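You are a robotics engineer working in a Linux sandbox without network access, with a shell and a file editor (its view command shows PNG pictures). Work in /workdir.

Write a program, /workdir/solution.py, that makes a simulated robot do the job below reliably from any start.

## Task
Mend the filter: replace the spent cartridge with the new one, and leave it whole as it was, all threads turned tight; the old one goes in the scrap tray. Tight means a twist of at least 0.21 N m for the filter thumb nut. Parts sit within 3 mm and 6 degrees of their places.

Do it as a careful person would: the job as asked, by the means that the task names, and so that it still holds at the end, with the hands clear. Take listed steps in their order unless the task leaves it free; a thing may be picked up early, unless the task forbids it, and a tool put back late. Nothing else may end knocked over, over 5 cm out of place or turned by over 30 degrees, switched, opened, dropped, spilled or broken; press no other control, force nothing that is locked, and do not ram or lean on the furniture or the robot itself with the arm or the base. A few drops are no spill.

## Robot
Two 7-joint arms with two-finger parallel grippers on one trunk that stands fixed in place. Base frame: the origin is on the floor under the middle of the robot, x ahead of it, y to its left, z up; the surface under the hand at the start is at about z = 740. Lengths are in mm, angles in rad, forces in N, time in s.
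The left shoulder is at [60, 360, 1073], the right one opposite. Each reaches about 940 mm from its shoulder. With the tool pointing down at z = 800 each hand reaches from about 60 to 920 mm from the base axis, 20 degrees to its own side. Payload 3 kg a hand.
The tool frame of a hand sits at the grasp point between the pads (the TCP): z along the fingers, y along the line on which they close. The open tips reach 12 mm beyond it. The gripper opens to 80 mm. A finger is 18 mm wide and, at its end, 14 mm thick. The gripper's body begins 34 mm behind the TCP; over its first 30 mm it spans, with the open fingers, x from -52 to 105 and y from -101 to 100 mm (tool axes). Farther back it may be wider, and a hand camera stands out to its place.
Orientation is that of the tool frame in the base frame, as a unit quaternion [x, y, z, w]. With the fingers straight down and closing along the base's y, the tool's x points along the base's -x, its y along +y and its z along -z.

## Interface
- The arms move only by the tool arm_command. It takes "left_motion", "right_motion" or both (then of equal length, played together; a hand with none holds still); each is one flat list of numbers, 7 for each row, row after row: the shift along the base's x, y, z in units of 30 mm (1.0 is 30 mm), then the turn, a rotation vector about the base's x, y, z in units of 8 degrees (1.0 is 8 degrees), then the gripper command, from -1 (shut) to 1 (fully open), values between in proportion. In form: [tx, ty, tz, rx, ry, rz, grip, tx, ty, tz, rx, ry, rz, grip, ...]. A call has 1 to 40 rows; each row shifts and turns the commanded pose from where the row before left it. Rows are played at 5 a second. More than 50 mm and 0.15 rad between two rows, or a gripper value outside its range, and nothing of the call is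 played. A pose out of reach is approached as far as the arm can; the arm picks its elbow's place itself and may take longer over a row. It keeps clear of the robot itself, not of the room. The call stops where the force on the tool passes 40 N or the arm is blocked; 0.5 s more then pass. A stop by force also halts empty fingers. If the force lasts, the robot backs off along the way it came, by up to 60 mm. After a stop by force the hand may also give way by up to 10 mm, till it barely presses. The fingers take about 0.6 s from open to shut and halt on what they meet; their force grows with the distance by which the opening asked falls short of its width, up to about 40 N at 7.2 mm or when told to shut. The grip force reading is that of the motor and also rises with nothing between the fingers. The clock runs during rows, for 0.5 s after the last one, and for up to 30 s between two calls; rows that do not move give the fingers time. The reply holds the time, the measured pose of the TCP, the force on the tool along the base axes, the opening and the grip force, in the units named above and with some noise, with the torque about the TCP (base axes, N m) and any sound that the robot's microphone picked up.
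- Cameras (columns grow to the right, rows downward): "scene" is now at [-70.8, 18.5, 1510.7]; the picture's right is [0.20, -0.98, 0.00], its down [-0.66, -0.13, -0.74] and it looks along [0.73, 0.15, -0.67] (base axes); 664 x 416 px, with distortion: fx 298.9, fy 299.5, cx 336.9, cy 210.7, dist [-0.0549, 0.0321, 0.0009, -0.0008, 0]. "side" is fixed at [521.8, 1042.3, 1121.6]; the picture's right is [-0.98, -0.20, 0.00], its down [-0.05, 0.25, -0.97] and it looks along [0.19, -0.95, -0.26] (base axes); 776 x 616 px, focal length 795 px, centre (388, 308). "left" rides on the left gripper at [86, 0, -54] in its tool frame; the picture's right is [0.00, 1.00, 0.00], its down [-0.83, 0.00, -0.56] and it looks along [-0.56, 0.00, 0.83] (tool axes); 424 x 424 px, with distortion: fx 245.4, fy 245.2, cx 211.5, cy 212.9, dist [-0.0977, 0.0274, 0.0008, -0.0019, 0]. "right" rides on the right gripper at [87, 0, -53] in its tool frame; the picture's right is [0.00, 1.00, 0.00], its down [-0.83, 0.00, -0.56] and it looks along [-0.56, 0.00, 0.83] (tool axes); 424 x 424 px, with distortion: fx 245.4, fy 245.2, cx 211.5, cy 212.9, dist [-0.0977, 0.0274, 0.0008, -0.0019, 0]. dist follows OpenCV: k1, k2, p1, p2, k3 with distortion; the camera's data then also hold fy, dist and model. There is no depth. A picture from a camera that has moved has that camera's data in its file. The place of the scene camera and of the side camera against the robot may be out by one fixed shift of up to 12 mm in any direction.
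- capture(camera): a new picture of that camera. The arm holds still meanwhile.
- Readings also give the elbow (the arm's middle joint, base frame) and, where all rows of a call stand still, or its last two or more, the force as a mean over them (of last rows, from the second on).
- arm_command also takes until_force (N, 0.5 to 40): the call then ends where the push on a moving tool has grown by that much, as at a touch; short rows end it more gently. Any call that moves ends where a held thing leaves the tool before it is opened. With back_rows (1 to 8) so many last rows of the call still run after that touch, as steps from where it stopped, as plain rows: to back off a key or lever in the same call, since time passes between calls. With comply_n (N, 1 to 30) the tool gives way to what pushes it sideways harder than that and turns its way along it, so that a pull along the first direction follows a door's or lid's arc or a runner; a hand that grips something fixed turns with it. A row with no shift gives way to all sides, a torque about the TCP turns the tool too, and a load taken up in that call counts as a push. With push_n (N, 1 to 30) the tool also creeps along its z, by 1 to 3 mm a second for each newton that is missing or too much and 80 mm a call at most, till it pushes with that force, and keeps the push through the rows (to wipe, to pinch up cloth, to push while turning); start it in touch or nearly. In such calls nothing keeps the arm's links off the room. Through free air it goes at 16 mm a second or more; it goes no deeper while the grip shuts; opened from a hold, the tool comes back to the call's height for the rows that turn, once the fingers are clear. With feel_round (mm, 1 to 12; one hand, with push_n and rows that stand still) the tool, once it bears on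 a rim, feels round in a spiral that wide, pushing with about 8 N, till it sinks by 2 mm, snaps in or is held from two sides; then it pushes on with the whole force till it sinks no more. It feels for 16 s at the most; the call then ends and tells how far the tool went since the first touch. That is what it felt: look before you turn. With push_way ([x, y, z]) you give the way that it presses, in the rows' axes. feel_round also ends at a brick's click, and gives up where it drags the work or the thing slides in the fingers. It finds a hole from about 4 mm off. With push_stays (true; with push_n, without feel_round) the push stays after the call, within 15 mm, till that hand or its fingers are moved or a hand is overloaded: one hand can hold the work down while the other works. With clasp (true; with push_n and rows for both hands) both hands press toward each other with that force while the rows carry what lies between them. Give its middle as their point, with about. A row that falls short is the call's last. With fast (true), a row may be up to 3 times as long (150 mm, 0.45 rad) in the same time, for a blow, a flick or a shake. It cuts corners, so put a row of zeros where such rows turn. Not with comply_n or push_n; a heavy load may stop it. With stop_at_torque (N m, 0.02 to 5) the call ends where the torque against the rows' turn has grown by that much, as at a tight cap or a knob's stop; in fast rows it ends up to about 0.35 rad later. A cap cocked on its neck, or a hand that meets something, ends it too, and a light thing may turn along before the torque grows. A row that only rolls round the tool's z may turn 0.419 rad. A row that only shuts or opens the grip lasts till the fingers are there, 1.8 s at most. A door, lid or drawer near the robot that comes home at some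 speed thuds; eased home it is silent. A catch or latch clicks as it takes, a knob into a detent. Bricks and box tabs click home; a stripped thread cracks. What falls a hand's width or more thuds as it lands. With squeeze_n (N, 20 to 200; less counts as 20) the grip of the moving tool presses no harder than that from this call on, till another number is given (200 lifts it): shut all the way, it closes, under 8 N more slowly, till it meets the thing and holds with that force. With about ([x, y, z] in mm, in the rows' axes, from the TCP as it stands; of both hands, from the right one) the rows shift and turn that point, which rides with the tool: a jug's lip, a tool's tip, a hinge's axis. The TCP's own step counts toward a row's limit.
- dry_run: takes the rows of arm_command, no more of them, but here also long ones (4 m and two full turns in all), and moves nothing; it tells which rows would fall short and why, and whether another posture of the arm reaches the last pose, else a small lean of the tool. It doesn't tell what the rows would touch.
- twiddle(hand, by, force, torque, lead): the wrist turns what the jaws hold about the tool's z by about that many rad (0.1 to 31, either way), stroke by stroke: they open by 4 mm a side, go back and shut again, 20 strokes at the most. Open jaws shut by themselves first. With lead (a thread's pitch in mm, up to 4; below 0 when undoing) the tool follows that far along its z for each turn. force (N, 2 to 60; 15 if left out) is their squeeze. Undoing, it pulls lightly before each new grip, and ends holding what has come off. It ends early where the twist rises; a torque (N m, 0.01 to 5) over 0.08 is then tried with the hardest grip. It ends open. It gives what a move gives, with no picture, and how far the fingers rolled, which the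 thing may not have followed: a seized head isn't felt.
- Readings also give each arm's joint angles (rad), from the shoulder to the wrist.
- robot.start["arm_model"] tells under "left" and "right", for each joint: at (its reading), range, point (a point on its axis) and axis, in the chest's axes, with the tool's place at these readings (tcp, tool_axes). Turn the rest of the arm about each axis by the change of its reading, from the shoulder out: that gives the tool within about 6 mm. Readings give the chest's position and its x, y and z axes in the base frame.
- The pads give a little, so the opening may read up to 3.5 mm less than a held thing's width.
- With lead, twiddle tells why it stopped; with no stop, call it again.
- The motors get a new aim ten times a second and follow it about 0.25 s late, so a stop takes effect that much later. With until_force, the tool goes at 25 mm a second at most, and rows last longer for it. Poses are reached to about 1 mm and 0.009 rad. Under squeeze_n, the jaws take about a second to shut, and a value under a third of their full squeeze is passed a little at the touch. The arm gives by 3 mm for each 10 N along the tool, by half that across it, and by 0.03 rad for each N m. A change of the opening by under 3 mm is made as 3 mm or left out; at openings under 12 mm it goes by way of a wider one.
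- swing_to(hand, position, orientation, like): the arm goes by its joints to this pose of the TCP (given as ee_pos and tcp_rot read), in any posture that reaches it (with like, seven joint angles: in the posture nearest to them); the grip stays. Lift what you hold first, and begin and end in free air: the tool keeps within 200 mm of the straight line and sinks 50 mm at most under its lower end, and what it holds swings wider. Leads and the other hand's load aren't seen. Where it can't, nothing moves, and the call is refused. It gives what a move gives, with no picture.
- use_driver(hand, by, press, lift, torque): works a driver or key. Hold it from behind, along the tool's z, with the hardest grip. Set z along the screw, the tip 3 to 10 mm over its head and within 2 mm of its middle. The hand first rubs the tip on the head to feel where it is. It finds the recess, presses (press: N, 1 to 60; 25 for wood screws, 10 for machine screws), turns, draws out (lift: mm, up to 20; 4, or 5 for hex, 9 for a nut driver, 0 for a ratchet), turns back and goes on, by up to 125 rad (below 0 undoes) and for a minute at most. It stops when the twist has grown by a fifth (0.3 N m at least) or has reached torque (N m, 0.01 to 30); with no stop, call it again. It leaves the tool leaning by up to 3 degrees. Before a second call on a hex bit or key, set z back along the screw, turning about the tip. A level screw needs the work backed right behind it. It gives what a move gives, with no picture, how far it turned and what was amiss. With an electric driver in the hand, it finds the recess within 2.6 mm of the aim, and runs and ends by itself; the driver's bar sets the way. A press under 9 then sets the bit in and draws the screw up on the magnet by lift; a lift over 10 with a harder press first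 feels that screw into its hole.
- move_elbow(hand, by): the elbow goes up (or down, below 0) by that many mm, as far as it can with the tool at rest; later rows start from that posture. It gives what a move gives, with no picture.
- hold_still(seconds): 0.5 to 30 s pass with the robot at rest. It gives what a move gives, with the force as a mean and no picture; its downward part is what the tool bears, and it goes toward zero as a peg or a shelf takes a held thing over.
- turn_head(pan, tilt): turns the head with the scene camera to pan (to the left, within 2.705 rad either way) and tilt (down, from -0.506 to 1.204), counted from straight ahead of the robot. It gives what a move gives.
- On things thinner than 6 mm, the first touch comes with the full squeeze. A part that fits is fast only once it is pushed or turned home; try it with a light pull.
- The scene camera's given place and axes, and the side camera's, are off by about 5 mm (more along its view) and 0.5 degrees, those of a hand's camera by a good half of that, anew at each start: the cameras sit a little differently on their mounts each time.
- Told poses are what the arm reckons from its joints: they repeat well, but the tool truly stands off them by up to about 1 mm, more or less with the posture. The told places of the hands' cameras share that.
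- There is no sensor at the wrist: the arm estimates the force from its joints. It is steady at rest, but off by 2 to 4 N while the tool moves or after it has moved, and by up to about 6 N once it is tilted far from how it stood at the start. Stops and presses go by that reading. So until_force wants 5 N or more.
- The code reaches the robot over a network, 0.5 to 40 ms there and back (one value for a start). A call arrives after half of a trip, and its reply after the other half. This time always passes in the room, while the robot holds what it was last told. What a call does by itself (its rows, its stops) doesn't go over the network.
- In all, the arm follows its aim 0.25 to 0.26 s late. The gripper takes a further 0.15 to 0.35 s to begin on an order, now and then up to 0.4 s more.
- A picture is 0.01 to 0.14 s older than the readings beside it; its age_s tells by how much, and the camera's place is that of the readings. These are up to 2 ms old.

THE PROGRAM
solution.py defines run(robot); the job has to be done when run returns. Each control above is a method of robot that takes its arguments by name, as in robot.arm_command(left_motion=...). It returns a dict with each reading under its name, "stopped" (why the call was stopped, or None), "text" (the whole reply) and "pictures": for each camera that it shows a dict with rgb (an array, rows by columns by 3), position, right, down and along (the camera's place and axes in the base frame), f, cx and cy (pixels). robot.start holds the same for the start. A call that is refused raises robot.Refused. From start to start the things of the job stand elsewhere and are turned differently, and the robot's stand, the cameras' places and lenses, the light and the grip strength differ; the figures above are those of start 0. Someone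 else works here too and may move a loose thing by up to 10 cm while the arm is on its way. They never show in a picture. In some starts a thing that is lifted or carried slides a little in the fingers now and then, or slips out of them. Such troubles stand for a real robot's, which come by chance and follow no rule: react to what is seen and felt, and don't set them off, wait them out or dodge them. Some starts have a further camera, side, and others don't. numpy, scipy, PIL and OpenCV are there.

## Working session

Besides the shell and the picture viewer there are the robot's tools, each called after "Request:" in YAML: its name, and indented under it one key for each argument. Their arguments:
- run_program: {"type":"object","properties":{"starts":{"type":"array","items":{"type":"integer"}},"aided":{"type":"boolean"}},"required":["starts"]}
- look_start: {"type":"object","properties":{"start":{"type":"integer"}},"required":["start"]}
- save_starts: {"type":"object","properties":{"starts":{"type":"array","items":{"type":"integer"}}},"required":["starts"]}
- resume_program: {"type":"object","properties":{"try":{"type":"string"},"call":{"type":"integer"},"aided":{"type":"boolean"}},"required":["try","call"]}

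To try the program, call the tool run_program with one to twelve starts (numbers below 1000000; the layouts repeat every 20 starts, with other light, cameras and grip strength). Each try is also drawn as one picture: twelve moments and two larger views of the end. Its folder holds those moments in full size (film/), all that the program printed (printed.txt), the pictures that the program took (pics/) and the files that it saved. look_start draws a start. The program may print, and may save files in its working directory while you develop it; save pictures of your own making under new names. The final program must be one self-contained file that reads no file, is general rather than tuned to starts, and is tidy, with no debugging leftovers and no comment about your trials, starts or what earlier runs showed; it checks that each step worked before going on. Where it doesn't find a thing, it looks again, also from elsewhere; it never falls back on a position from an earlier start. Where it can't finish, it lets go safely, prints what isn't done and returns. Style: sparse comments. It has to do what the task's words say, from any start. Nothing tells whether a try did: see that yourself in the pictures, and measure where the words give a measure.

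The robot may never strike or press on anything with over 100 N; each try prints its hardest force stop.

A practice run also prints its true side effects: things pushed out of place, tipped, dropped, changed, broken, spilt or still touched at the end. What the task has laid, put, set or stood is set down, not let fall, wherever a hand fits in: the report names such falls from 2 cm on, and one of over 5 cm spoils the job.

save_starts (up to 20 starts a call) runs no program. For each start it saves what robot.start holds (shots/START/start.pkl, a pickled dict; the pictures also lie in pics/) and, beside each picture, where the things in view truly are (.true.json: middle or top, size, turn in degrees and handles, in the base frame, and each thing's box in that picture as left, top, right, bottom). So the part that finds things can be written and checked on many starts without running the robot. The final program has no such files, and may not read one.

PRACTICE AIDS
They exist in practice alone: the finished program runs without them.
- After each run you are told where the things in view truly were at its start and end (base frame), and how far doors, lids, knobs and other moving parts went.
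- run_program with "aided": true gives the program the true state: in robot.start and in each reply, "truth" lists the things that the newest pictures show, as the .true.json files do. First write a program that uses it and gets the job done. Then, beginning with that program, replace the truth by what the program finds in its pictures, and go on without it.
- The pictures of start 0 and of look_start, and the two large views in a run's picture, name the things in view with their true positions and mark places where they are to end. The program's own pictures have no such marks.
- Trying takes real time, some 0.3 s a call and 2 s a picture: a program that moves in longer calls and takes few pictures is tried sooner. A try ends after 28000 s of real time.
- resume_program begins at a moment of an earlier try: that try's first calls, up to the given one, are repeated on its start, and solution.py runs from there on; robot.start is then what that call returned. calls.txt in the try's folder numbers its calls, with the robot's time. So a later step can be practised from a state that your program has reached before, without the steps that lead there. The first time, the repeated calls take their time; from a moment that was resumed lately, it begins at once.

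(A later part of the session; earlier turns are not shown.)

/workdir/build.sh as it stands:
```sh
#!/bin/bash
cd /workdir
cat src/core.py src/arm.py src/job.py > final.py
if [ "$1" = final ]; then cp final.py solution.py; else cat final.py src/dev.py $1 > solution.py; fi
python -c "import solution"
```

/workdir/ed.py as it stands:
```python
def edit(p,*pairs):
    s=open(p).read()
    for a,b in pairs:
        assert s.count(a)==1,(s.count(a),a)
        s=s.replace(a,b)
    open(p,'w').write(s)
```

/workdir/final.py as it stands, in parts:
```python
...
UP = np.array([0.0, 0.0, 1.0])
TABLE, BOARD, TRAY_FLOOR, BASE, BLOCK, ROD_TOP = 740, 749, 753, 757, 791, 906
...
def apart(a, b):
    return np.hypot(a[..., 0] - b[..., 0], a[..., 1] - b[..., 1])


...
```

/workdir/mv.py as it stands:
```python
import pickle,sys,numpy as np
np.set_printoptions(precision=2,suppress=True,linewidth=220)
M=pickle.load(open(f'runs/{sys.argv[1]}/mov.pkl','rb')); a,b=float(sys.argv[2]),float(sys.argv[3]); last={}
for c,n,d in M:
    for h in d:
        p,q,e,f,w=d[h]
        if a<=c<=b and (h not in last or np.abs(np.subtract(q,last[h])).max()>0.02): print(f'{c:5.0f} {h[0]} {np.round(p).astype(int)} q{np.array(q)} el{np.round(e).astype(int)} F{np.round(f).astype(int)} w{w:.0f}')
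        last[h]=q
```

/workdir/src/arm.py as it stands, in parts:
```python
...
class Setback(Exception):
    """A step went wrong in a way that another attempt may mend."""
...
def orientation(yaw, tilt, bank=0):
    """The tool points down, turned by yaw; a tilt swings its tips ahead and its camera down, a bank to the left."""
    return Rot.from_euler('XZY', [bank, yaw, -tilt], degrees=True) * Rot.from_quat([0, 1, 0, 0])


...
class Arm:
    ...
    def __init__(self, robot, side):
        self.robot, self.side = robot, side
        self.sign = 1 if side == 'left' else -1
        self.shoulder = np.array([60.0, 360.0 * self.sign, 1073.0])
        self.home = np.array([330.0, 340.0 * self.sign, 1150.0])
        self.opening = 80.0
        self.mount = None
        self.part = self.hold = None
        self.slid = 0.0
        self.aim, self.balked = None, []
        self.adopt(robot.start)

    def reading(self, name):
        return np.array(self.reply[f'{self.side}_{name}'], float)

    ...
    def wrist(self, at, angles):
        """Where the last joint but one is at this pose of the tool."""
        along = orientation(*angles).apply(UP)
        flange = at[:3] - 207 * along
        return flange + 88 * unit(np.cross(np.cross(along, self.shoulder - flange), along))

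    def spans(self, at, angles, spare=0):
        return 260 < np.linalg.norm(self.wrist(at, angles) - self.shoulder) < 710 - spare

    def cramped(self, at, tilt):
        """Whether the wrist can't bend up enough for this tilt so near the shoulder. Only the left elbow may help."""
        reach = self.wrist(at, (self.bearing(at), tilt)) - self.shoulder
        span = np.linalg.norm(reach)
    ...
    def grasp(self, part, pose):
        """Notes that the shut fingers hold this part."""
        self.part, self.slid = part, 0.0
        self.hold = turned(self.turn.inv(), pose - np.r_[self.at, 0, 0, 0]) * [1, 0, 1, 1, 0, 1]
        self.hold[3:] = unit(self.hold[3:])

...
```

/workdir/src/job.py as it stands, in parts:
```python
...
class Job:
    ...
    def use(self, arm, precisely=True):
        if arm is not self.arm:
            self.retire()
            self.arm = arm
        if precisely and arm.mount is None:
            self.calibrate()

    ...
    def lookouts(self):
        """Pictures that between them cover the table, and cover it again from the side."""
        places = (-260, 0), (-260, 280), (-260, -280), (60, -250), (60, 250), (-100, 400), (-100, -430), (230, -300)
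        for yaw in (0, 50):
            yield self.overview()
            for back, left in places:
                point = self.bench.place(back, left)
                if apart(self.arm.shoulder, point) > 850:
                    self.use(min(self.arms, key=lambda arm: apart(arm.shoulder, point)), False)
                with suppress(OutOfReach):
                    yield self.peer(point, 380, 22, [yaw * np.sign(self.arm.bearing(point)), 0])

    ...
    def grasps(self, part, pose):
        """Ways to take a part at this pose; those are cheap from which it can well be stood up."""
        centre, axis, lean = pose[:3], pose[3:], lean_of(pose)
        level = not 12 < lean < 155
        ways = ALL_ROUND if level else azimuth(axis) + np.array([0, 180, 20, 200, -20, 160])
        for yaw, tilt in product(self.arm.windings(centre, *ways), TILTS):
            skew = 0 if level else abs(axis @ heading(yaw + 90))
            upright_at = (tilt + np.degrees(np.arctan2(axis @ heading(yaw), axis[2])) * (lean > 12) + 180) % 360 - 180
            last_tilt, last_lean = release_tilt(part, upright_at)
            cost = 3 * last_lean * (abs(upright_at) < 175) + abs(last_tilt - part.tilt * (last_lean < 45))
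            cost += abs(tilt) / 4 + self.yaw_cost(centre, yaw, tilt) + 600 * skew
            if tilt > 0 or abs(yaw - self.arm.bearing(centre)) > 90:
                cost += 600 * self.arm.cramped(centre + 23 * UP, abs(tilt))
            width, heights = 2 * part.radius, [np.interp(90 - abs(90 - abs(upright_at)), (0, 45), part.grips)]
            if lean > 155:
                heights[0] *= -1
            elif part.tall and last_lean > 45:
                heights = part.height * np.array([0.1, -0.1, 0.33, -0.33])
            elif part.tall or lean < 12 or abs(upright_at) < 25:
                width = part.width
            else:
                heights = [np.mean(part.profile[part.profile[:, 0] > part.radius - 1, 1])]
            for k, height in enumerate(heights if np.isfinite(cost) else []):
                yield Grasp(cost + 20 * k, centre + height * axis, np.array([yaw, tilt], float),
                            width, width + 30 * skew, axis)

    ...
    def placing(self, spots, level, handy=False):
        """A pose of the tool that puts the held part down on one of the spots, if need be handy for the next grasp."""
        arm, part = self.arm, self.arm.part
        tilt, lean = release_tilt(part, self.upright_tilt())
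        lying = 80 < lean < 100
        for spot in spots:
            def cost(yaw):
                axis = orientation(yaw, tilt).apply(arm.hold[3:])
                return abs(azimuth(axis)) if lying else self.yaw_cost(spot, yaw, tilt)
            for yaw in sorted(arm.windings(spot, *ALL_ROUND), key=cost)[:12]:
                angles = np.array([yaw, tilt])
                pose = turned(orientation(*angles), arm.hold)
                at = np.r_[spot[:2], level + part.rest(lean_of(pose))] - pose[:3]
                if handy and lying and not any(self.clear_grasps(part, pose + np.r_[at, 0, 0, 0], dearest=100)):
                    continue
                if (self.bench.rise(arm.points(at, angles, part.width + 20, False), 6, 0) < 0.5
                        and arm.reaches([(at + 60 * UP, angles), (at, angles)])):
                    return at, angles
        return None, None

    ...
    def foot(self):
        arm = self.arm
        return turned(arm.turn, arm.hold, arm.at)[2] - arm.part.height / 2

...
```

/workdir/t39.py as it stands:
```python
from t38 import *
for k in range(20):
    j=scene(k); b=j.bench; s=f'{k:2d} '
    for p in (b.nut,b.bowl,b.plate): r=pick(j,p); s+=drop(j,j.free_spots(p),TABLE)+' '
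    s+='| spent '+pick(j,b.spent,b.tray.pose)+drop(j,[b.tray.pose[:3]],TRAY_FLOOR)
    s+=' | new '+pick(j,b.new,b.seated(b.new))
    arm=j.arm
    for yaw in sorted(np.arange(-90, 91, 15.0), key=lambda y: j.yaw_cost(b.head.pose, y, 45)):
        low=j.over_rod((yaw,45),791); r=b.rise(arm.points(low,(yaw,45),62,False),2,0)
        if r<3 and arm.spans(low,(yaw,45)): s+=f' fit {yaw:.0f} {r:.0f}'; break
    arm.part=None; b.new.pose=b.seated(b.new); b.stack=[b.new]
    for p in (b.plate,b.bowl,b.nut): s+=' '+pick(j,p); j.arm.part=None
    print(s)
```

```bash
cd /workdir && cat > e1.py <<'E'
from ed import edit
edit('src/arm.py',
("""    def spans(self, at, angles, spare=0):
        return 260 < np.linalg.norm(self.wrist(at, angles) - self.shoulder) < 710 - spare
""","""    def spans(self, at, angles, spare=0):
        \"\"\"Whether the pose is within the arm's length, and clear of where the other hand waits.\"\"\"
        flange = at[:3] - 207 * orientation(*angles).apply(UP)
        return (260 < np.linalg.norm(self.wrist(at, angles) - self.shoulder) < 710 - spare
                and apart(flange, self.home * [1, -1, 1]) > 170)
"""),
("""        self.slid = 0.0
        self.aim""","""        self.slid = self.gripped = 0.0
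        self.aim"""),
("""        self.part, self.slid = part, 0.0
""","""        self.part, self.slid, self.gripped = part, 0.0, self.reading('gripper_width')
"""))
edit('src/job.py',
("""                if apart(self.arm.shoulder, point) > 850:
                    self.use(min(self.arms, key=lambda arm: apart(arm.shoulder, point)), False)
""","""                nearer = min(self.arms, key=lambda arm: apart(arm.shoulder, point))
                if apart(self.arm.shoulder, point) > 850 or apart(nearer.home, point) < 170:
                    self.use(nearer, False)
"""),
("""            width, heights = 2 * part.radius, [np.interp(90 - abs(90 - abs(upright_at)), (0, 45), part.grips)]
""","""            width = 2 * part.radius
            heights = [np.interp(90 - abs(90 - abs(upright_at)), (0, 45), part.grips) - 20 * skew * part.tall]
"""),
("""        arm, part = self.arm, self.arm.part
        turn = Rot.from_quat(arm.reading('tcp_rot'))
""","""        arm, part = self.arm, self.arm.part
        if arm.reading('gripper_width') < arm.gripped - 3 and self.foot() > ROD_TOP:
            raise Setback(f'the {part.name} is barely held')
        turn = Rot.from_quat(arm.reading('tcp_rot'))
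"""))
E
python e1.py && cat t38.py && cat t53.py | head -60
```

```text
import sys; sys.path.insert(0,'/workdir')
from final import *
import final, pickle, json, glob
np.set_printoptions(precision=1,suppress=True,linewidth=200)
class R:
    Refused=Exception
    def __init__(s,k): s.start=pickle.load(open(f'shots/{k}/start.pkl','rb'))
final.Arm.reaches=lambda s,p: all(s.spans(*x) for x in p)
def setup(k):
    j=Job(R(k)); T={}
    for f in glob.glob(f'shots/{k}/pics/*.true.json'):
        d=json.load(open(f)); d=d if isinstance(d,list) else d.get('things',d)
        for t in d: T[t['name']]=t
    return j,T


def scene(k):
    j,T=setup(k); b=j.bench
    P=lambda n,z,dy=0: np.r_[T[n]['centre'][:2],z,heading(T[n]['yaw']+dy)]
    b.tray.pose=P('scrap tray',749); 
    if 'filter parts board' in T: b.board.pose=P('filter parts board',740)
    else:
        w=b.tray.pose[3:]*np.sign(b.tray.pose[4]); b.board.pose=np.r_[b.tray.pose[:2]-200*w[:2]+41*np.cross(w,UP)[:2],740,w]
    b.head.pose=P('filter head',749); b.put_head(b.head.pose); b.new.pose=np.r_[T['new cartridge']['centre'][:2],786.5,UP]
    b.new.pose[2]=T['new cartridge']['centre'][2]
    if T['new cartridge']['tilt']==90: b.new.pose[3:]=heading(14)
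    j.arm=min(j.arms,key=lambda a:apart(a.shoulder,b.head.pose)); j.arm=j.arm_for(b.new,b.new.pose); return j
def put(j,at,ang): j.arm.at,j.arm.angles,j.arm.turn=at,np.array(ang,float),orientation(*ang)
def pick(j,p,goal=None):
    j.arm=j.arm_for(p,p.pose,goal); g=j.choose_grasp(p)
    if g is None: return 'NONE'
    put(j,g.at,g.angles); p.pose[3:]=g.axis; j.lifted(p); return f'{j.arm.side[0]}{g.angles.astype(int).tolist()}'
def drop(j,spots,level):
    at,ang=j.placing(spots,level); p=j.arm.part
    if at is None: return 'NONE'
    put(j,at,ang); p.pose=turned(j.arm.turn,j.arm.hold,at); j.arm.part=None; return f'{p.pose[:2].astype(int).tolist()}'+(f'{ang.astype(int).tolist()}' if ang[1]>5 else '')
from t38 import *
from multiprocessing import Pool
from collections import Counter
def one(it):
    rng=np.random.default_rng(it); k=it%20; j=scene(k); b=j.bench
    for p in (b.nut,b.bowl,b.plate): pick(j,p); drop(j,j.free_spots(p),TABLE)
    pick(j,b.spent); drop(j,[b.tray.pose[:3]],TRAY_FLOOR)
    p=b.new if it//20%2==0 else b.bowl
    if p is b.bowl:
        for q in (b.new,b.plate): q.pose=b.seated(q); b.stack.append(q)
    c=p.pose[:3].copy() if rng.random()<.5 else (p.pose[:3]+b.head.pose[:3])/2
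    while True:
        xy=c+heading(rng.uniform(0,360))*rng.uniform(0,150)
        lean=rng.choice([0,90,90]); ax=heading(rng.uniform(0,360))*np.sin(np.radians(lean))+UP*np.cos(np.radians(lean))
        fl=b.floor(xy)[0]; pose=np.r_[xy[:2],fl+p.rest(lean),ax]
        if 0<fl<750 and b.rise(p.points(pose),0.01,0,[p])<0.5 and b.rise(rings(pose,[(p.radius,0)]),0.01,0,[p])<0.5: break
    p.pose=pose; s=f'{k} {p.name[:4]} {pose[:2].astype(int)} {lean} az{azimuth(ax):.0f}:'; cr=0
    for n in range(1,6):
        lean=lean_of(p.pose); r=pick(j,p,b.seated(p)); s+=' '+r
        if r=='NONE': return 'none',s
        arm=j.arm
        if (arm.angles[1]>0 or abs(arm.angles[0]-arm.bearing(arm.at))>90) and arm.cramped(arm.at,abs(arm.angles[1])): s+='!'; cr=1
        if (lean<4 or p.two_ended and abs(lean-90)<4) and abs(j.upright_tilt()-p.tilt)<3: return f'{p.name[:4]}{n}'+'!'*cr,s
        tilt,ln=release_tilt(p,j.upright_tilt()); spots=j.free_spots(p,tilt,-45 if 80<ln<100 else p.tilt)
        at,ang=j.placing(spots,TABLE,True)
        if at is None: s+=' nothandy'; at,ang=j.placing(spots,TABLE)
        if at is None: return 'noplace',s
        if arm.cramped(at,ang[1]): s+=' !'; cr=1
        put(j,at,ang); p.pose=turned(arm.turn,arm.hold,at); arm.part=None; s+=f' >{p.pose[:2].astype(int).tolist()}{ang.astype(int).tolist()}'
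        if lean_of(p.pose)<10 or p.two_ended and lean_of(p.pose)>170: p.pose[3:]=UP
    return 'loop',s
if __name__=='__main__':
    R=Pool(8).map(one,range(320)); print(Counter(r for r,_ in R))
    for r,s in R:
        if r in('loop','noplace','none') or '!' in r or r[4:5] in '45' or 'nothandy' in s: print(r,s[:200])
```

```bash
cd /workdir && ./build.sh && (time python t39.py) 2>&1 | cut -c1-230 | tail -24; (time python t53.py) 2>&1 | cut -c1-200 | tail -32
```

```text
 0 [498, -11] [513, 155] [476, -104] | spent l[-15, 45][639, 322][0, 45] | new l[-30, 45] fit -15 -0 l[0, 0] l[0, 0] l[0, 0]
 1 [410, -17] [473, 131] [378, -106] | spent l[-15, 45][614, 239][-15, 45] | new l[-30, 45] fit -15 -5 l[0, 0] l[0, 0] l[0, 0]
 2 [445, -71] [448, 123] [443, -161] | spent l[-15, 45][590, 231][-15, 45] | new l[-30, 45] fit -15 -7 l[0, 0] l[0, 0] l[0, 0]
 3 [432, -4] [470, 158] [397, -92] | spent l[-15, 45][644, 245][0, 45] | new l[-30, 45] fit -15 -6 l[0, 0] l[0, 0] l[0, 0]
 4 [469, 9] [430, 172] [473, -80] | spent l[-15, 45][595, 292][0, 45] | new l[-30, 45] fit -15 -2 l[0, 0] l[0, 0] l[0, 0]
 5 [463, 1] [544, 142] [470, -88] | spent l[-15, 45][675, 261][0, 45] | new l[-30, 45] fit -15 -2 l[0, 0] l[0, 0] l[0, 0]
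 6 [473, 156] [500, -8] [408, -141] | spent l[-15, 45][643, 174][-15, 45] | new l[-30, 45] fit -15 -7 l[0, 0] l[0, 0] l[0, 0]
 7 [423, -66] [444, 127] [414, -156] | spent l[-15, 45][619, 174][-15, 45] | new l[-30, 45] fit -15 -7 l[0, 0] l[0, 0] l[0, 0]
 8 [498, -65] [476, 101] [493, -155] | spent l[-15, 45][653, 232][-15, 45] | new l[-30, 45] fit -15 -5 l[0, 0] l[0, 0] l[0, 0]
 9 [374, 1] [421, 155] [464, 9] | spent r[15, 45][591, 160][30, 45] | new r[-6, -45] fit 15 1 r[0, 0] r[0, 0] r[0, 0]
10 [474, -72] [470, 95] [464, 248] | spent l[-15, 45][664, 237][0, 45] | new l[-30, 45] fit -15 -7 l[0, 0] l[0, 0] l[0, 0]
11 [550, -27] [527, 152] [547, -117] | spent l[-15, 45][700, 257][0, 45] | new l[-30, 45] fit -15 -2 l[0, 0] l[0, 0] l[0, 0]
12 [459, 14] [363, -115] [434, 105] | spent l[-30, 45][607, 117][-15, 45] | new l[-30, 45] fit -30 -7 l[0, 0] l[0, 0] l[0, 0]
13 [558, -13] [564, 150] [469, 19] | spent l[-15, 45][708, 286][0, 45] | new l[-30, 45] fit -15 -1 l[0, 0] l[0, 0] l[0, 0]
14 [465, -162] [435, 92] [405, -72] | spent l[-15, 45][604, 203][-15, 45] | new l[-30, 45] fit -15 -7 l[0, 0] l[0, 0] l[0, 0]
15 [456, -104] [459, 60] [455, -194] | spent l[-15, 45][602, 153][-15, 45] | new l[-30, 45] fit -15 -7 l[0, 0] l[0, 0] l[0, 0]
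16 [484, -143] [505, 22] [467, 186] | spent l[-30, 45][639, 140][-15, 45] | new l[-30, 45] fit -30 -0 l[0, 0] l[0, 0] l[0, 0]
17 [405, 33] [502, 163] [400, -56] | spent l[-15, 45][649, 311][0, 45] | new l[-30, 45] fit -15 -1 l[0, 0] l[0, 0] l[0, 0]
18 [472, -126] [455, 37] [379, -105] | spent l[-15, 45][581, 176][-15, 45] | new l[-30, 45] fit -15 -7 l[0, 0] l[0, 0] l[0, 0]
19 [474, -18] [432, 144] [480, -107] | spent l[-15, 45][596, 236][-15, 45] | new l[-30, 45] fit -15 -6 l[0, 0] l[0, 0] l[0, 0]

real	0m9.556s
user	0m9.577s
sys	0m0.072s
Counter({'new 1': 114, 'bowl1': 65, 'bowl2': 48, 'new 2': 39, 'bowl3': 39, 'bowl2!': 6, 'new 3': 4, 'new 2!': 2, 'bowl3!': 1, 'none': 1, 'new 1!': 1})
bowl2! 6 bowl [476  25] 90 az-169: l[10, 35]! >[500, -8][-30, -50] l[0, 0]
bowl2! 13 bowl [550 188] 90 az79: l[-100, 35]! >[564, 150][-15, -50] l[0, 0]
new 2! 16 new  [ 625 -260] 90 az-169: r[11, 35]! >[431, -281][15, -50] l[-60, 45]
bowl3! 14 bowl [561  89] 90 az-141: l[58, -45]! >[405, -12][-150, -45] l[29, -45] >[435, -297][-60, 45] r[0, 0]
none 17 bowl [661 219] 90 az-175: NONE
bowl2! 13 bowl [660 119] 90 az84: l[84, -45]! >[552, -178][-30, 45] l[0, 0]
new 2! 1 new  [531 -47] 90 az-114: r[66, 35]! >[466, -243][15, -50] l[-45, 45]
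bowl2! 6 bowl [ 565 -144] 90 az-140: r[39, 35]! >[499, -83][30, -50] r[0, 0]
new 1! 13 new  [ 697 -133] 90 az4: r[184, -45]!
bowl2! 5 bowl [546 147] 90 az159: l[-21, 35]! >[544, 142][-15, -50] l[0, 0]
bowl2! 13 bowl [545 146] 90 az-140: l[40, 35]! >[564, 150][-15, -50] l[0, 0]

real	1m26.700s
user	2m49.650s
sys	0m0.361s
```

Request:
run_program:
  starts: [110,111,112,113,114,115,116,117,118,119,129,149]

```text
start 110: the program ran to its end; ended at 872 s after 325 calls; force stops 0; side effects: none; picture: runs/033_start110/film.png
truly, at the start (base frame, mm): filter head middle [674.0, 65.0, 828.0], turned -76.0 degrees; new cartridge middle [585.0, -197.0, 786.0], turned 78.0 degrees; pressure plate middle [674.0, 65.0, 874.0], turned -76.0 degrees; filter bowl middle [674.0, 65.0, 840.0], turned -76.0 degrees; filter thumb nut middle [674.0, 65.0, 896.0], turned -76.0 degrees; spent cartridge middle [674.0, 65.0, 828.0], turned -76.0 degrees; scrap top [664.0, 237.0, 753.0], turned -99.0 degrees; scrap tray middle [664.0, 237.0, 764.0], turned -99.0 degrees; filter parts board middle [673.0, 33.0, 744.0], turned -99.0 degrees; water filter leaflet middle [966.0, 323.0, 873.0], turned -92.0 degrees
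truly, at the end (base frame, mm): filter head middle [671.0, 66.0, 828.0], turned -76.0 degrees; new cartridge middle [672.0, 65.0, 828.0], turned 92.0 degrees; pressure plate middle [672.0, 65.0, 874.0], turned -76.0 degrees; filter bowl middle [672.0, 65.0, 840.0], turned -76.0 degrees; filter thumb nut middle [671.0, 66.0, 896.0], turned -68.0 degrees; spent cartridge middle [663.0, 234.0, 790.0], turned -61.0 degrees; scrap top [662.0, 238.0, 753.0], turned -99.0 degrees
The filter has its new cartridge and is tight; the spent one is in the scrap tray.
cpu 46 pics 81

start 111: the program ran to its end; ended at 834 s after 299 calls; force stops 0; side effects: none; picture: runs/033_start111/film.png
truly, at the start (base frame, mm): filter head middle [723.0, 80.0, 828.0], turned -105.0 degrees; new cartridge middle [701.0, -97.0, 786.0], turned -58.0 degrees; pressure plate middle [723.0, 80.0, 874.0], turned -105.0 degrees; filter bowl middle [723.0, 80.0, 840.0], turned -105.0 degrees; filter thumb nut middle [723.0, 80.0, 896.0], turned -105.0 degrees; spent cartridge middle [723.0, 80.0, 828.0], turned -105.0 degrees; scrap top [700.0, 257.0, 753.0], turned -92.0 degrees; scrap tray middle [700.0, 257.0, 764.0], turned -92.0 degrees
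truly, at the end (base frame, mm): filter head middle [723.0, 80.0, 828.0], turned -105.0 degrees; new cartridge middle [723.0, 80.0, 828.0], turned -43.0 degrees; pressure plate middle [723.0, 80.0, 874.0], turned -105.0 degrees; filter bowl middle [723.0, 80.0, 840.0], turned -105.0 degrees; filter thumb nut middle [723.0, 80.0, 896.0], turned -98.0 degrees; spent cartridge middle [705.0, 258.0, 790.0], turned -91.0 degrees; scrap top [700.0, 257.0, 753.0], turned -92.0 degrees
The filter has its new cartridge and is tight; the spent one is in the scrap tray.
cpu 37 pics 76

start 112: the program ran to its end; ended at 680 s after 306 calls; force stops 0; side effects: none; picture: runs/033_start112/film.png
truly, at the start (base frame, mm): filter head middle [655.0, -69.0, 828.0], turned -108.0 degrees; new cartridge middle [524.0, -135.0, 786.0], turned 43.0 degrees; pressure plate middle [655.0, -69.0, 874.0], turned -108.0 degrees; filter bowl middle [655.0, -69.0, 840.0], turned -108.0 degrees; filter thumb nut middle [655.0, -69.0, 896.0], turned -108.0 degrees; spent cartridge middle [655.0, -69.0, 828.0], turned -108.0 degrees; scrap top [607.0, 117.0, 753.0], turned -93.0 degrees; scrap tray middle [607.0, 117.0, 764.0], turned -93.0 degrees; filter parts board middle [635.0, -85.0, 744.0], turned -93.0 degrees; water filter leaflet middle [902.0, 155.0, 873.0], turned -90.0 degrees
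truly, at the end (base frame, mm): filter head middle [655.0, -69.0, 828.0], turned -108.0 degrees; new cartridge middle [594.0, -197.0, 786.0], turned 53.0 degrees; pressure plate middle [411.0, 93.0, 748.0], turned -108.0 degrees; filter bowl middle [390.0, -153.0, 789.0], turned -109.0 degrees; filter thumb nut middle [467.0, 16.0, 748.0], turned -45.0 degrees; spent cartridge middle [608.0, 118.0, 790.0], turned -77.0 degrees; scrap top [607.0, 117.0, 753.0], turned -93.0 degrees
Setback: the new cartridge has moved
Setback: stopped in row 10 (left hand): the arm was blocked (forearm on something outside); the commanded pose is now the measured one
Setback: stopped in row 10 (left hand): the arm was blocked (forearm on something outside); the commanded pose is now the measured one
Setback: stopped in row 10 (left hand): the arm was blocked (forearm on something outside); the commanded pose is now the measured one
Setback: stopped in row 10 (left hand): the arm was blocked (forearm on something outside); the commanded pose is now the measured one
Setback: stopped in row 10 (left hand): the arm was blocked (forearm on something outside); the commanded pose is now the measured one
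Setback: stopped in row 10 (left hand): the arm was blocked (forearm on something outside); the commanded pose is now the measured one
Setback: stopped in row 10 (left hand): the arm was blocked (forearm on something outside); the commanded pose is now the measured one
Setback: stopped in row 10 (left hand): the arm was blocked (forearm on something outside); the commanded pose is now the measured one
Setback: stopped in row 10 (left hand): the arm was blocked (forearm on something outside); the commanded pose is now the measured one
Setback: stopped in row 10 (left hand): the arm was blocked (forearm on something outside); the commanded pose is now the measured one
Setback: stopped in row 10 (left hand): the arm was blocked (forearm on something outside); the commanded pose is now the measured one
Stopped, because stopped in row 10 (left hand): the arm was blocked (forearm on something outside); the commanded pose is now the measured one. Not done: fit the new cartridge; fit the pressure plate; fit the bowl; screw the thumb nut tight; see that the spent cartridge is still in the tray
cpu 56 pics 87

start 113: the program ran to its end; ended at 876 s after 319 calls; force stops 0; side effects: none; picture: runs/033_start113/film.png
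truly, at the start (base frame, mm): filter head middle [755.0, 89.0, 828.0], turned -96.0 degrees; new cartridge middle [706.0, -124.0, 786.0], turned -142.0 degrees; pressure plate middle [755.0, 89.0, 874.0], turned -96.0 degrees; filter bowl middle [755.0, 89.0, 840.0], turned -96.0 degrees; filter thumb nut middle [755.0, 89.0, 896.0], turned -96.0 degrees; spent cartridge middle [755.0, 89.0, 828.0], turned -96.0 degrees; scrap top [708.0, 285.0, 753.0], turned -92.0 degrees; filter parts board middle [742.0, 84.0, 744.0], turned -92.0 degrees
truly, at the end (base frame, mm): filter head middle [754.0, 86.0, 828.0], turned -96.0 degrees; new cartridge middle [755.0, 86.0, 828.0], turned -129.0 degrees; pressure plate middle [754.0, 86.0, 874.0], turned -97.0 degrees; filter bowl middle [754.0, 85.0, 840.0], turned -97.0 degrees; filter thumb nut middle [754.0, 86.0, 896.0], turned -97.0 degrees; spent cartridge middle [710.0, 281.0, 790.0], turned -75.0 degrees; scrap top [708.0, 283.0, 753.0], turned -92.0 degrees
Setback: the new cartridge slipped out
The filter has its new cartridge and is tight; the spent one is in the scrap tray.
cpu 46 pics 82

start 114: the program ran to its end; ended at 892 s after 350 calls; force stops 0; side effects: none; picture: runs/033_start114/film.png
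truly, at the start (base frame, mm): filter head middle [606.0, -15.0, 828.0], turned -82.0 degrees; new cartridge middle [601.0, -238.0, 786.0], turned -61.0 degrees; pressure plate middle [606.0, -15.0, 874.0], turned -82.0 degrees; filter bowl middle [606.0, -15.0, 840.0], turned -82.0 degrees; filter thumb nut middle [606.0, -15.0, 896.0], turned -82.0 degrees; spent cartridge middle [606.0, -15.0, 828.0], turned -82.0 degrees; scrap top [604.0, 203.0, 753.0], turned -90.0 degrees; scrap tray middle [604.0, 203.0, 764.0], turned -90.0 degrees; filter parts board middle [642.0, 2.0, 744.0], turned -90.0 degrees; water filter leaflet middle [918.0, 206.0, 873.0], turned -87.0 degrees
truly, at the end (base frame, mm): filter head middle [606.0, -15.0, 828.0], turned -82.0 degrees; new cartridge middle [606.0, -15.0, 828.0], turned -46.0 degrees; pressure plate middle [607.0, -15.0, 874.0], turned -101.0 degrees; filter bowl middle [605.0, -16.0, 840.0], turned -80.0 degrees; filter thumb nut middle [606.0, -15.0, 896.0], turned -64.0 degrees; spent cartridge middle [608.0, 203.0, 790.0], turned -52.0 degrees; scrap top [604.0, 203.0, 753.0], turned -90.0 degrees
Setback: the bowl slipped out
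The filter has its new cartridge and is tight; the spent one is in the scrap tray.
cpu 36 pics 83

start 115: the program ran to its end; ended at 940 s after 390 calls; force stops 0; side effects: none; picture: runs/033_start115/film.png
truly, at the start (base frame, mm): filter head middle [644.0, -29.0, 828.0], turned -78.0 degrees; new cartridge middle [625.0, -210.0, 786.0], turned -116.0 degrees; pressure plate middle [644.0, -29.0, 874.0], turned -78.0 degrees; filter bowl middle [644.0, -29.0, 840.0], turned -78.0 degrees; filter thumb nut middle [644.0, -29.0, 896.0], turned -78.0 degrees; spent cartridge middle [644.0, -29.0, 828.0], turned -78.0 degrees; scrap top [602.0, 153.0, 753.0], turned -91.0 degrees; scrap tray middle [602.0, 153.0, 764.0], turned -91.0 degrees; filter parts board middle [638.0, -48.0, 744.0], turned -91.0 degrees
truly, at the end (base frame, mm): filter head middle [643.0, -28.0, 828.0], turned -77.0 degrees; new cartridge middle [643.0, -29.0, 828.0], turned -101.0 degrees; pressure plate middle [644.0, -28.0, 874.0], turned -77.0 degrees; filter bowl middle [643.0, -29.0, 840.0], turned -78.0 degrees; filter thumb nut middle [643.0, -28.0, 896.0], turned -89.0 degrees; spent cartridge middle [606.0, 152.0, 790.0], turned -63.0 degrees; scrap top [602.0, 153.0, 753.0], turned -91.0 degrees
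The filter has its new cartridge and is tight; the spent one is in the scrap tray.
cpu 59 pics 95

start 116: the program ran to its end; ended at 869 s after 308 calls; force stops 0; side effects: none; picture: runs/033_start116/film.png
truly, at the start (base frame, mm): filter head middle [690.0, -85.0, 828.0], turned -78.0 degrees; new cartridge middle [577.0, -273.0, 786.0], turned -99.0 degrees; pressure plate middle [690.0, -85.0, 874.0], turned -78.0 degrees; filter bowl middle [690.0, -85.0, 840.0], turned -78.0 degrees; filter thumb nut middle [690.0, -85.0, 896.0], turned -78.0 degrees; spent cartridge middle [690.0, -85.0, 828.0], turned -78.0 degrees; scrap top [639.0, 141.0, 753.0], turned -87.0 degrees; scrap tray middle [639.0, 141.0, 764.0], turned -87.0 degrees
truly, at the end (base frame, mm): filter head middle [690.0, -85.0, 828.0], turned -78.0 degrees; new cartridge middle [690.0, -85.0, 828.0], turned -99.0 degrees; pressure plate middle [691.0, -85.0, 874.0], turned -79.0 degrees; filter bowl middle [690.0, -86.0, 840.0], turned -77.0 degrees; filter thumb nut middle [690.0, -85.0, 896.0], turned -63.0 degrees; spent cartridge middle [637.0, 139.0, 790.0], turned -63.0 degrees; scrap top [639.0, 141.0, 753.0], turned -87.0 degrees
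The filter has its new cartridge and is tight; the spent one is in the scrap tray.
cpu 40 pics 76

start 117: the program ran to its end; ended at 945 s after 361 calls; force stops 0; side effects: none; picture: runs/033_start117/film.png
truly, at the start (base frame, mm): filter head middle [722.0, 124.0, 828.0], turned -92.0 degrees; new cartridge middle [557.0, -37.0, 786.0], turned 43.0 degrees; pressure plate middle [722.0, 124.0, 874.0], turned -92.0 degrees; filter bowl middle [722.0, 124.0, 840.0], turned -92.0 degrees; filter thumb nut middle [722.0, 124.0, 896.0], turned -92.0 degrees; spent cartridge middle [722.0, 124.0, 828.0], turned -92.0 degrees; scrap top [649.0, 312.0, 753.0], turned -93.0 degrees; scrap tray middle [649.0, 312.0, 764.0], turned -93.0 degrees
truly, at the end (base frame, mm): filter head middle [721.0, 124.0, 828.0], turned -92.0 degrees; new cartridge middle [722.0, 123.0, 828.0], turned 58.0 degrees; pressure plate middle [721.0, 123.0, 874.0], turned -91.0 degrees; filter bowl middle [722.0, 124.0, 840.0], turned -92.0 degrees; filter thumb nut middle [721.0, 124.0, 896.0], turned -97.0 degrees; spent cartridge middle [652.0, 313.0, 790.0], turned -61.0 degrees; scrap top [649.0, 311.0, 753.0], turned -93.0 degrees
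The filter has its new cartridge and is tight; the spent one is in the scrap tray.
cpu 42 pics 89

start 118: the program ran to its end; ended at 1085 s after 486 calls; force stops 0; side effects: none; picture: runs/033_start118/film.png
truly, at the start (base frame, mm): filter head middle [653.0, 4.0, 828.0], turned -88.0 degrees; new cartridge middle [599.0, -251.0, 786.0], turned 34.0 degrees; pressure plate middle [653.0, 4.0, 874.0], turned -88.0 degrees; filter bowl middle [653.0, 4.0, 840.0], turned -88.0 degrees; filter thumb nut middle [653.0, 4.0, 896.0], turned -88.0 degrees; spent cartridge middle [653.0, 4.0, 828.0], turned -88.0 degrees; scrap top [581.0, 176.0, 753.0], turned -84.0 degrees; scrap tray middle [581.0, 176.0, 764.0], turned -84.0 degrees; filter parts board middle [642.0, -18.0, 744.0], turned -84.0 degrees
truly, at the end (base frame, mm): filter head middle [653.0, 4.0, 828.0], turned -89.0 degrees; new cartridge middle [654.0, 5.0, 828.0], turned 49.0 degrees; pressure plate middle [653.0, 4.0, 874.0], turned -86.0 degrees; filter bowl middle [652.0, 4.0, 840.0], turned -86.0 degrees; filter thumb nut middle [653.0, 4.0, 896.0], turned -74.0 degrees; spent cartridge middle [584.0, 178.0, 790.0], turned -58.0 degrees; scrap top [581.0, 177.0, 753.0], turned -84.0 degrees
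The filter has its new cartridge and is tight; the spent one is in the scrap tray.
cpu 84 pics 119

start 119: the program ran to its end; ended at 830 s after 314 calls; force stops 0; side effects: none; picture: runs/033_start119/film.png
truly, at the start (base frame, mm): filter head middle [670.0, 65.0, 828.0], turned -73.0 degrees; new cartridge middle [646.0, -103.0, 786.0], turned 42.0 degrees; pressure plate middle [670.0, 65.0, 874.0], turned -73.0 degrees; filter bowl middle [670.0, 65.0, 840.0], turned -73.0 degrees; filter thumb nut middle [670.0, 65.0, 896.0], turned -73.0 degrees; spent cartridge middle [670.0, 65.0, 828.0], turned -73.0 degrees; scrap top [596.0, 236.0, 753.0], turned -86.0 degrees; scrap tray middle [596.0, 236.0, 764.0], turned -86.0 degrees
truly, at the end (base frame, mm): filter head middle [670.0, 65.0, 828.0], turned -73.0 degrees; new cartridge middle [670.0, 64.0, 828.0], turned 58.0 degrees; pressure plate middle [670.0, 65.0, 874.0], turned -72.0 degrees; filter bowl middle [670.0, 65.0, 840.0], turned -73.0 degrees; filter thumb nut middle [670.0, 65.0, 896.0], turned -68.0 degrees; spent cartridge middle [599.0, 236.0, 790.0], turned -43.0 degrees; scrap top [596.0, 236.0, 753.0], turned -86.0 degrees
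The filter has its new cartridge and is tight; the spent one is in the scrap tray.
cpu 37 pics 79

start 129: the program ran to its end; ended at 1008 s after 499 calls; force stops 0; side effects: none; picture: runs/033_start129/film.png
truly, at the start (base frame, mm): filter head middle [676.0, -33.0, 828.0], turned -81.0 degrees; new cartridge middle [475.0, -125.0, 760.0], turned 104.0 degrees; pressure plate middle [676.0, -33.0, 874.0], turned -81.0 degrees; filter bowl middle [676.0, -33.0, 840.0], turned -81.0 degrees; filter thumb nut middle [676.0, -33.0, 896.0], turned -81.0 degrees; spent cartridge middle [676.0, -33.0, 828.0], turned -81.0 degrees; scrap top [592.0, 160.0, 753.0], turned -85.0 degrees; scrap tray middle [592.0, 160.0, 764.0], turned -85.0 degrees; water filter leaflet middle [922.0, 203.0, 873.0], turned -92.0 degrees; filter parts board middle [649.0, -36.0, 744.0], turned -85.0 degrees
truly, at the end (base frame, mm): filter head middle [675.0, -33.0, 828.0], turned -81.0 degrees; new cartridge middle [676.0, -32.0, 828.0], turned 149.0 degrees; pressure plate middle [676.0, -32.0, 874.0], turned -75.0 degrees; filter bowl middle [676.0, -32.0, 840.0], turned -78.0 degrees; filter thumb nut middle [675.0, -33.0, 896.0], turned -168.0 degrees; spent cartridge middle [590.0, 157.0, 790.0], turned -136.0 degrees; scrap top [591.0, 160.0, 753.0], turned -85.0 degrees
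Setback: the bowl slipped out
Setback: the thumb nut has moved
Setback: the thumb nut slipped out
The filter has its new cartridge and is tight; the spent one is in the scrap tray.
cpu 53 pics 93

start 149: the program ran to its end; ended at 926 s after 456 calls; force stops 0; side effects: none; picture: runs/033_start149/film.png
truly, at the start (base frame, mm): filter head middle [676.0, -33.0, 828.0], turned -81.0 degrees; new cartridge middle [475.0, -125.0, 760.0], turned 104.0 degrees; pressure plate middle [676.0, -33.0, 874.0], turned -81.0 degrees; filter bowl middle [676.0, -33.0, 840.0], turned -81.0 degrees; filter thumb nut middle [676.0, -33.0, 896.0], turned -81.0 degrees; spent cartridge middle [676.0, -33.0, 828.0], turned -81.0 degrees; scrap top [591.0, 160.0, 753.0], turned -85.0 degrees; scrap tray middle [591.0, 160.0, 764.0], turned -85.0 degrees; water filter leaflet middle [922.0, 204.0, 873.0], turned -92.0 degrees
truly, at the end (base frame, mm): filter head middle [674.0, -34.0, 828.0], turned -81.0 degrees; new cartridge middle [674.0, -34.0, 828.0], turned 150.0 degrees; pressure plate middle [674.0, -34.0, 874.0], turned -80.0 degrees; filter bowl middle [674.0, -34.0, 840.0], turned -81.0 degrees; filter thumb nut middle [674.0, -34.0, 896.0], turned -179.0 degrees; spent cartridge middle [594.0, 161.0, 790.0], turned -66.0 degrees; scrap top [590.0, 159.0, 753.0], turned -85.0 degrees
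The filter has its new cartridge and is tight; the spent one is in the scrap tray.
cpu 41 pics 80
```

```bash
cd /workdir; cut -c1-200 runs/033_start112/dev.txt | sed -n 24,50p; python mv.py 033_start112 440 530 | head -50
```

```text
[   363]   dry: left hand would fall short: row 2 (row 2: joint 6 at its end (1 is at the shoulder); short by 26.0 mm and 0.0 
[   363]   dry: left hand would fall short: row 2 (row 2: joint 6 at its end (1 is at the shoulder); short by 35.0 mm and 0.0 
[   363] placing   [609.1 117.2 818.4] [ 0.  45.1]
[   382] lower   above 8.1 z 818.5 F [0.6 0.8 0.6]
[   386] ELBOW left [ 169.  112. 1256.] [ 194.  148. 1282.]
[   391] ELBOW left [  60.  220. 1368.] [ 111.  270. 1383.]
[   399] ELBOW left [ 199.  202. 1323.] [ 216.  247. 1337.]
[   402] weigh   0.80 lean 0
[   402] examine #27 True spent cartridge [608.8 118.  790.5] lean 0 az 0
[   412] weigh   0.78 lean 0
[   412] examine #30 True new cartridge [ 522.9 -135.1  786.5] lean 0 az 0
[   415] choose_grasp   left [ 522.9 -135.1  810. ] [-30.  45.] open 68
Setback: the new cartridge has moved
[   421] ELBOW left [ 117.  169. 1332.] [ 137.  183. 1336.]
[   433] weigh   0.79 lean 0
[   433] examine #35 True new cartridge [ 593.8 -197.2  786.5] lean 0 az 0
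[   435] choose_grasp   left [ 593.8 -197.2  810. ] [-30.  45.] open 68
[   438]   stop: arm_command stopped in row 10 (left hand): the arm was blocked (forearm on something outside); the commanded pose is now the measured one [598.4, -198.7, 829.3] [0.2, 1.4, 2.4] []
Setback: stopped in row 10 (left hand): the arm was blocked (forearm on something outside); the commanded pose is now the measured one
[   444] ELBOW left [ 175.  133. 1277.] [ 188.  144. 1282.]
[   456] weigh   0.80 lean 0
[   456] examine #40 True new cartridge [ 593.7 -197.   786.5] lean 0 az 0
[   459] choose_grasp   left [ 593.7 -197.   810. ] [-30.  45.] open 68
[   461]   stop: arm_command stopped in row 10 (left hand): the arm was blocked (forearm on something outside); the commanded pose is now the measured one [597.2, -200.4, 829.1] [0.4, -0.7, -0.1] []
Setback: stopped in row 10 (left hand): the arm was blocked (forearm on something outside); the commanded pose is now the measured one
[   467] ELBOW left [ 175.  133. 1277.] [ 189.  145. 1282.]
[   479] weigh   0.80 lean 0
  440 l [ 598 -199  829] q[ 1.2   0.98 -0.46  1.69  0.03 -0.19  0.53] el[ 203   90 1188] F[0 1 2] w68
  444 l [ 598 -199  978] q[ 1.26  0.67 -0.52  1.78 -0.02  0.01  0.46] el[ 175  133 1277] F[1 0 1] w80
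  445 l [ 599 -198  978] q[ 1.18  0.64 -0.46  1.77 -0.31  0.02  0.69] el[ 188  144 1282] F[ 1 -1  0] w80
  448 l [ 431  -80 1108] q[ 1.18  0.06 -0.32  1.9   0.02  1.18  0.85] el[ 121  280 1384] F[0 1 1] w80
  453 l [ 591 -195  950] q[ 0.94  0.73 -0.19  1.36  0.15  0.9  -0.07] el[ 231  149 1254] F[-1  1 -1] w80
  456 l [ 559 -197  856] q[ 1.04  0.9  -0.29  1.29  0.27  0.99  0.71] el[ 230  116 1207] F[-1 -1  0] w80
  459 l [ 655  -70 1020] q[ 0.88  0.68 -0.37  1.25  0.24  1.25  0.5 ] el[ 248  181 1271] F[1 0 2] w80
  461 l [ 594 -197  857] q[ 1.22  0.9  -0.47  1.74 -0.01 -0.14  0.54] el[ 195   98 1213] F[ 0 -1  0] w68
  464 l [ 597 -200  829] q[ 1.21  0.98 -0.47  1.69  0.01 -0.19  0.55] el[ 202   89 1188] F[ 0 -1  0] w68
  467 l [ 597 -200  977] q[ 1.26  0.67 -0.52  1.78 -0.04  0.01  0.48] el[ 175  133 1277] F[0 3 0] w80
  469 l [ 597 -200  978] q[ 1.18  0.64 -0.45  1.77 -0.35  0.02  0.73] el[ 189  145 1282] F[ 0  1 -2] w80
  471 l [ 431  -80 1108] q[ 1.2   0.06 -0.34  1.9   0.03  1.19  0.85] el[ 121  279 1383] F[ 1  0 -1] w80
  476 l [ 591 -195  950] q[ 0.93  0.73 -0.17  1.37  0.14  0.88 -0.07] el[ 232  151 1255] F[-2  3  0] w80
  479 l [ 561 -197  855] q[ 1.03  0.91 -0.27  1.27  0.25  0.99  0.72] el[ 233  116 1205] F[-1  1  2] w80
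  481 l [ 655  -68 1020] q[ 0.86  0.68 -0.35  1.25  0.23  1.26  0.51] el[ 249  182 1271] F[-1  0  0] w80
  484 l [ 595 -198  858] q[ 1.22  0.9  -0.46  1.73  0.01 -0.14  0.51] el[ 197   98 1213] F[2 0 0] w68
  486 l [ 597 -200  829] q[ 1.2   0.98 -0.46  1.69  0.03 -0.19  0.52] el[ 203   90 1189] F[-1  2  1] w68
  490 l [ 596 -199  977] q[ 1.26  0.66 -0.52  1.79 -0.01  0.01  0.45] el[ 175  133 1278] F[-1  0  0] w80
  491 l [ 596 -200  978] q[ 1.17  0.64 -0.45  1.77 -0.36  0.03  0.73] el[ 190  146 1283] F[-1  0  2] w80
  494 l [ 432  -79 1108] q[ 1.19  0.06 -0.33  1.9   0.02  1.19  0.85] el[ 121  279 1384] F[1 0 0] w80
  498 l [ 592 -194  951] q[ 0.94  0.73 -0.19  1.36  0.16  0.89 -0.08] el[ 232  150 1255] F[1 1 0] w80
  501 l [ 561 -196  857] q[ 1.04  0.91 -0.29  1.27  0.27  1.    0.71] el[ 231  115 1205] F[-2  2 -1] w80
  504 l [ 655  -68 1021] q[ 0.88  0.68 -0.38  1.25  0.25  1.26  0.5 ] el[ 247  180 1271] F[-1  0  3] w80
  506 l [ 593 -196  858] q[ 1.23  0.9  -0.48  1.74 -0.   -0.15  0.54] el[ 194   97 1213] F[-2  0  0] w68
  509 l [ 596 -199  828] q[ 1.21  0.98 -0.47  1.69  0.01 -0.2   0.55] el[ 202   89 1188] F[-2  3  3] w68
  512 l [ 596 -199  977] q[ 1.26  0.66 -0.52  1.79 -0.03  0.01  0.47] el[ 175  133 1278] F[-1  0  0] w80
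  513 l [ 596 -199  977] q[ 1.17  0.64 -0.45  1.78 -0.37  0.02  0.74] el[ 189  146 1283] F[ 0 -2  0] w80
  516 l [ 433  -79 1109] q[ 1.18  0.06 -0.33  1.9   0.02  1.19  0.85] el[ 121  279 1383] F[0 1 2] w80
  521 l [ 591 -194  950] q[ 0.93  0.73 -0.16  1.36  0.13  0.89 -0.07] el[ 233  152 1255] F[0 2 2] w80
  524 l [ 560 -196  855] q[ 1.04  0.9  -0.29  1.29  0.28  0.99  0.71] el[ 230  115 1207] F[-1  1 -2] w80
  527 l [ 656  -68 1021] q[ 0.86  0.67 -0.35  1.26  0.22  1.25  0.52] el[ 249  183 1272] F[ 1 -1  0] w80
  529 l [ 595 -196  859] q[ 1.22  0.89 -0.47  1.74  0.   -0.15  0.52] el[ 196   99 1214] F[-1 -1  2] w68
```

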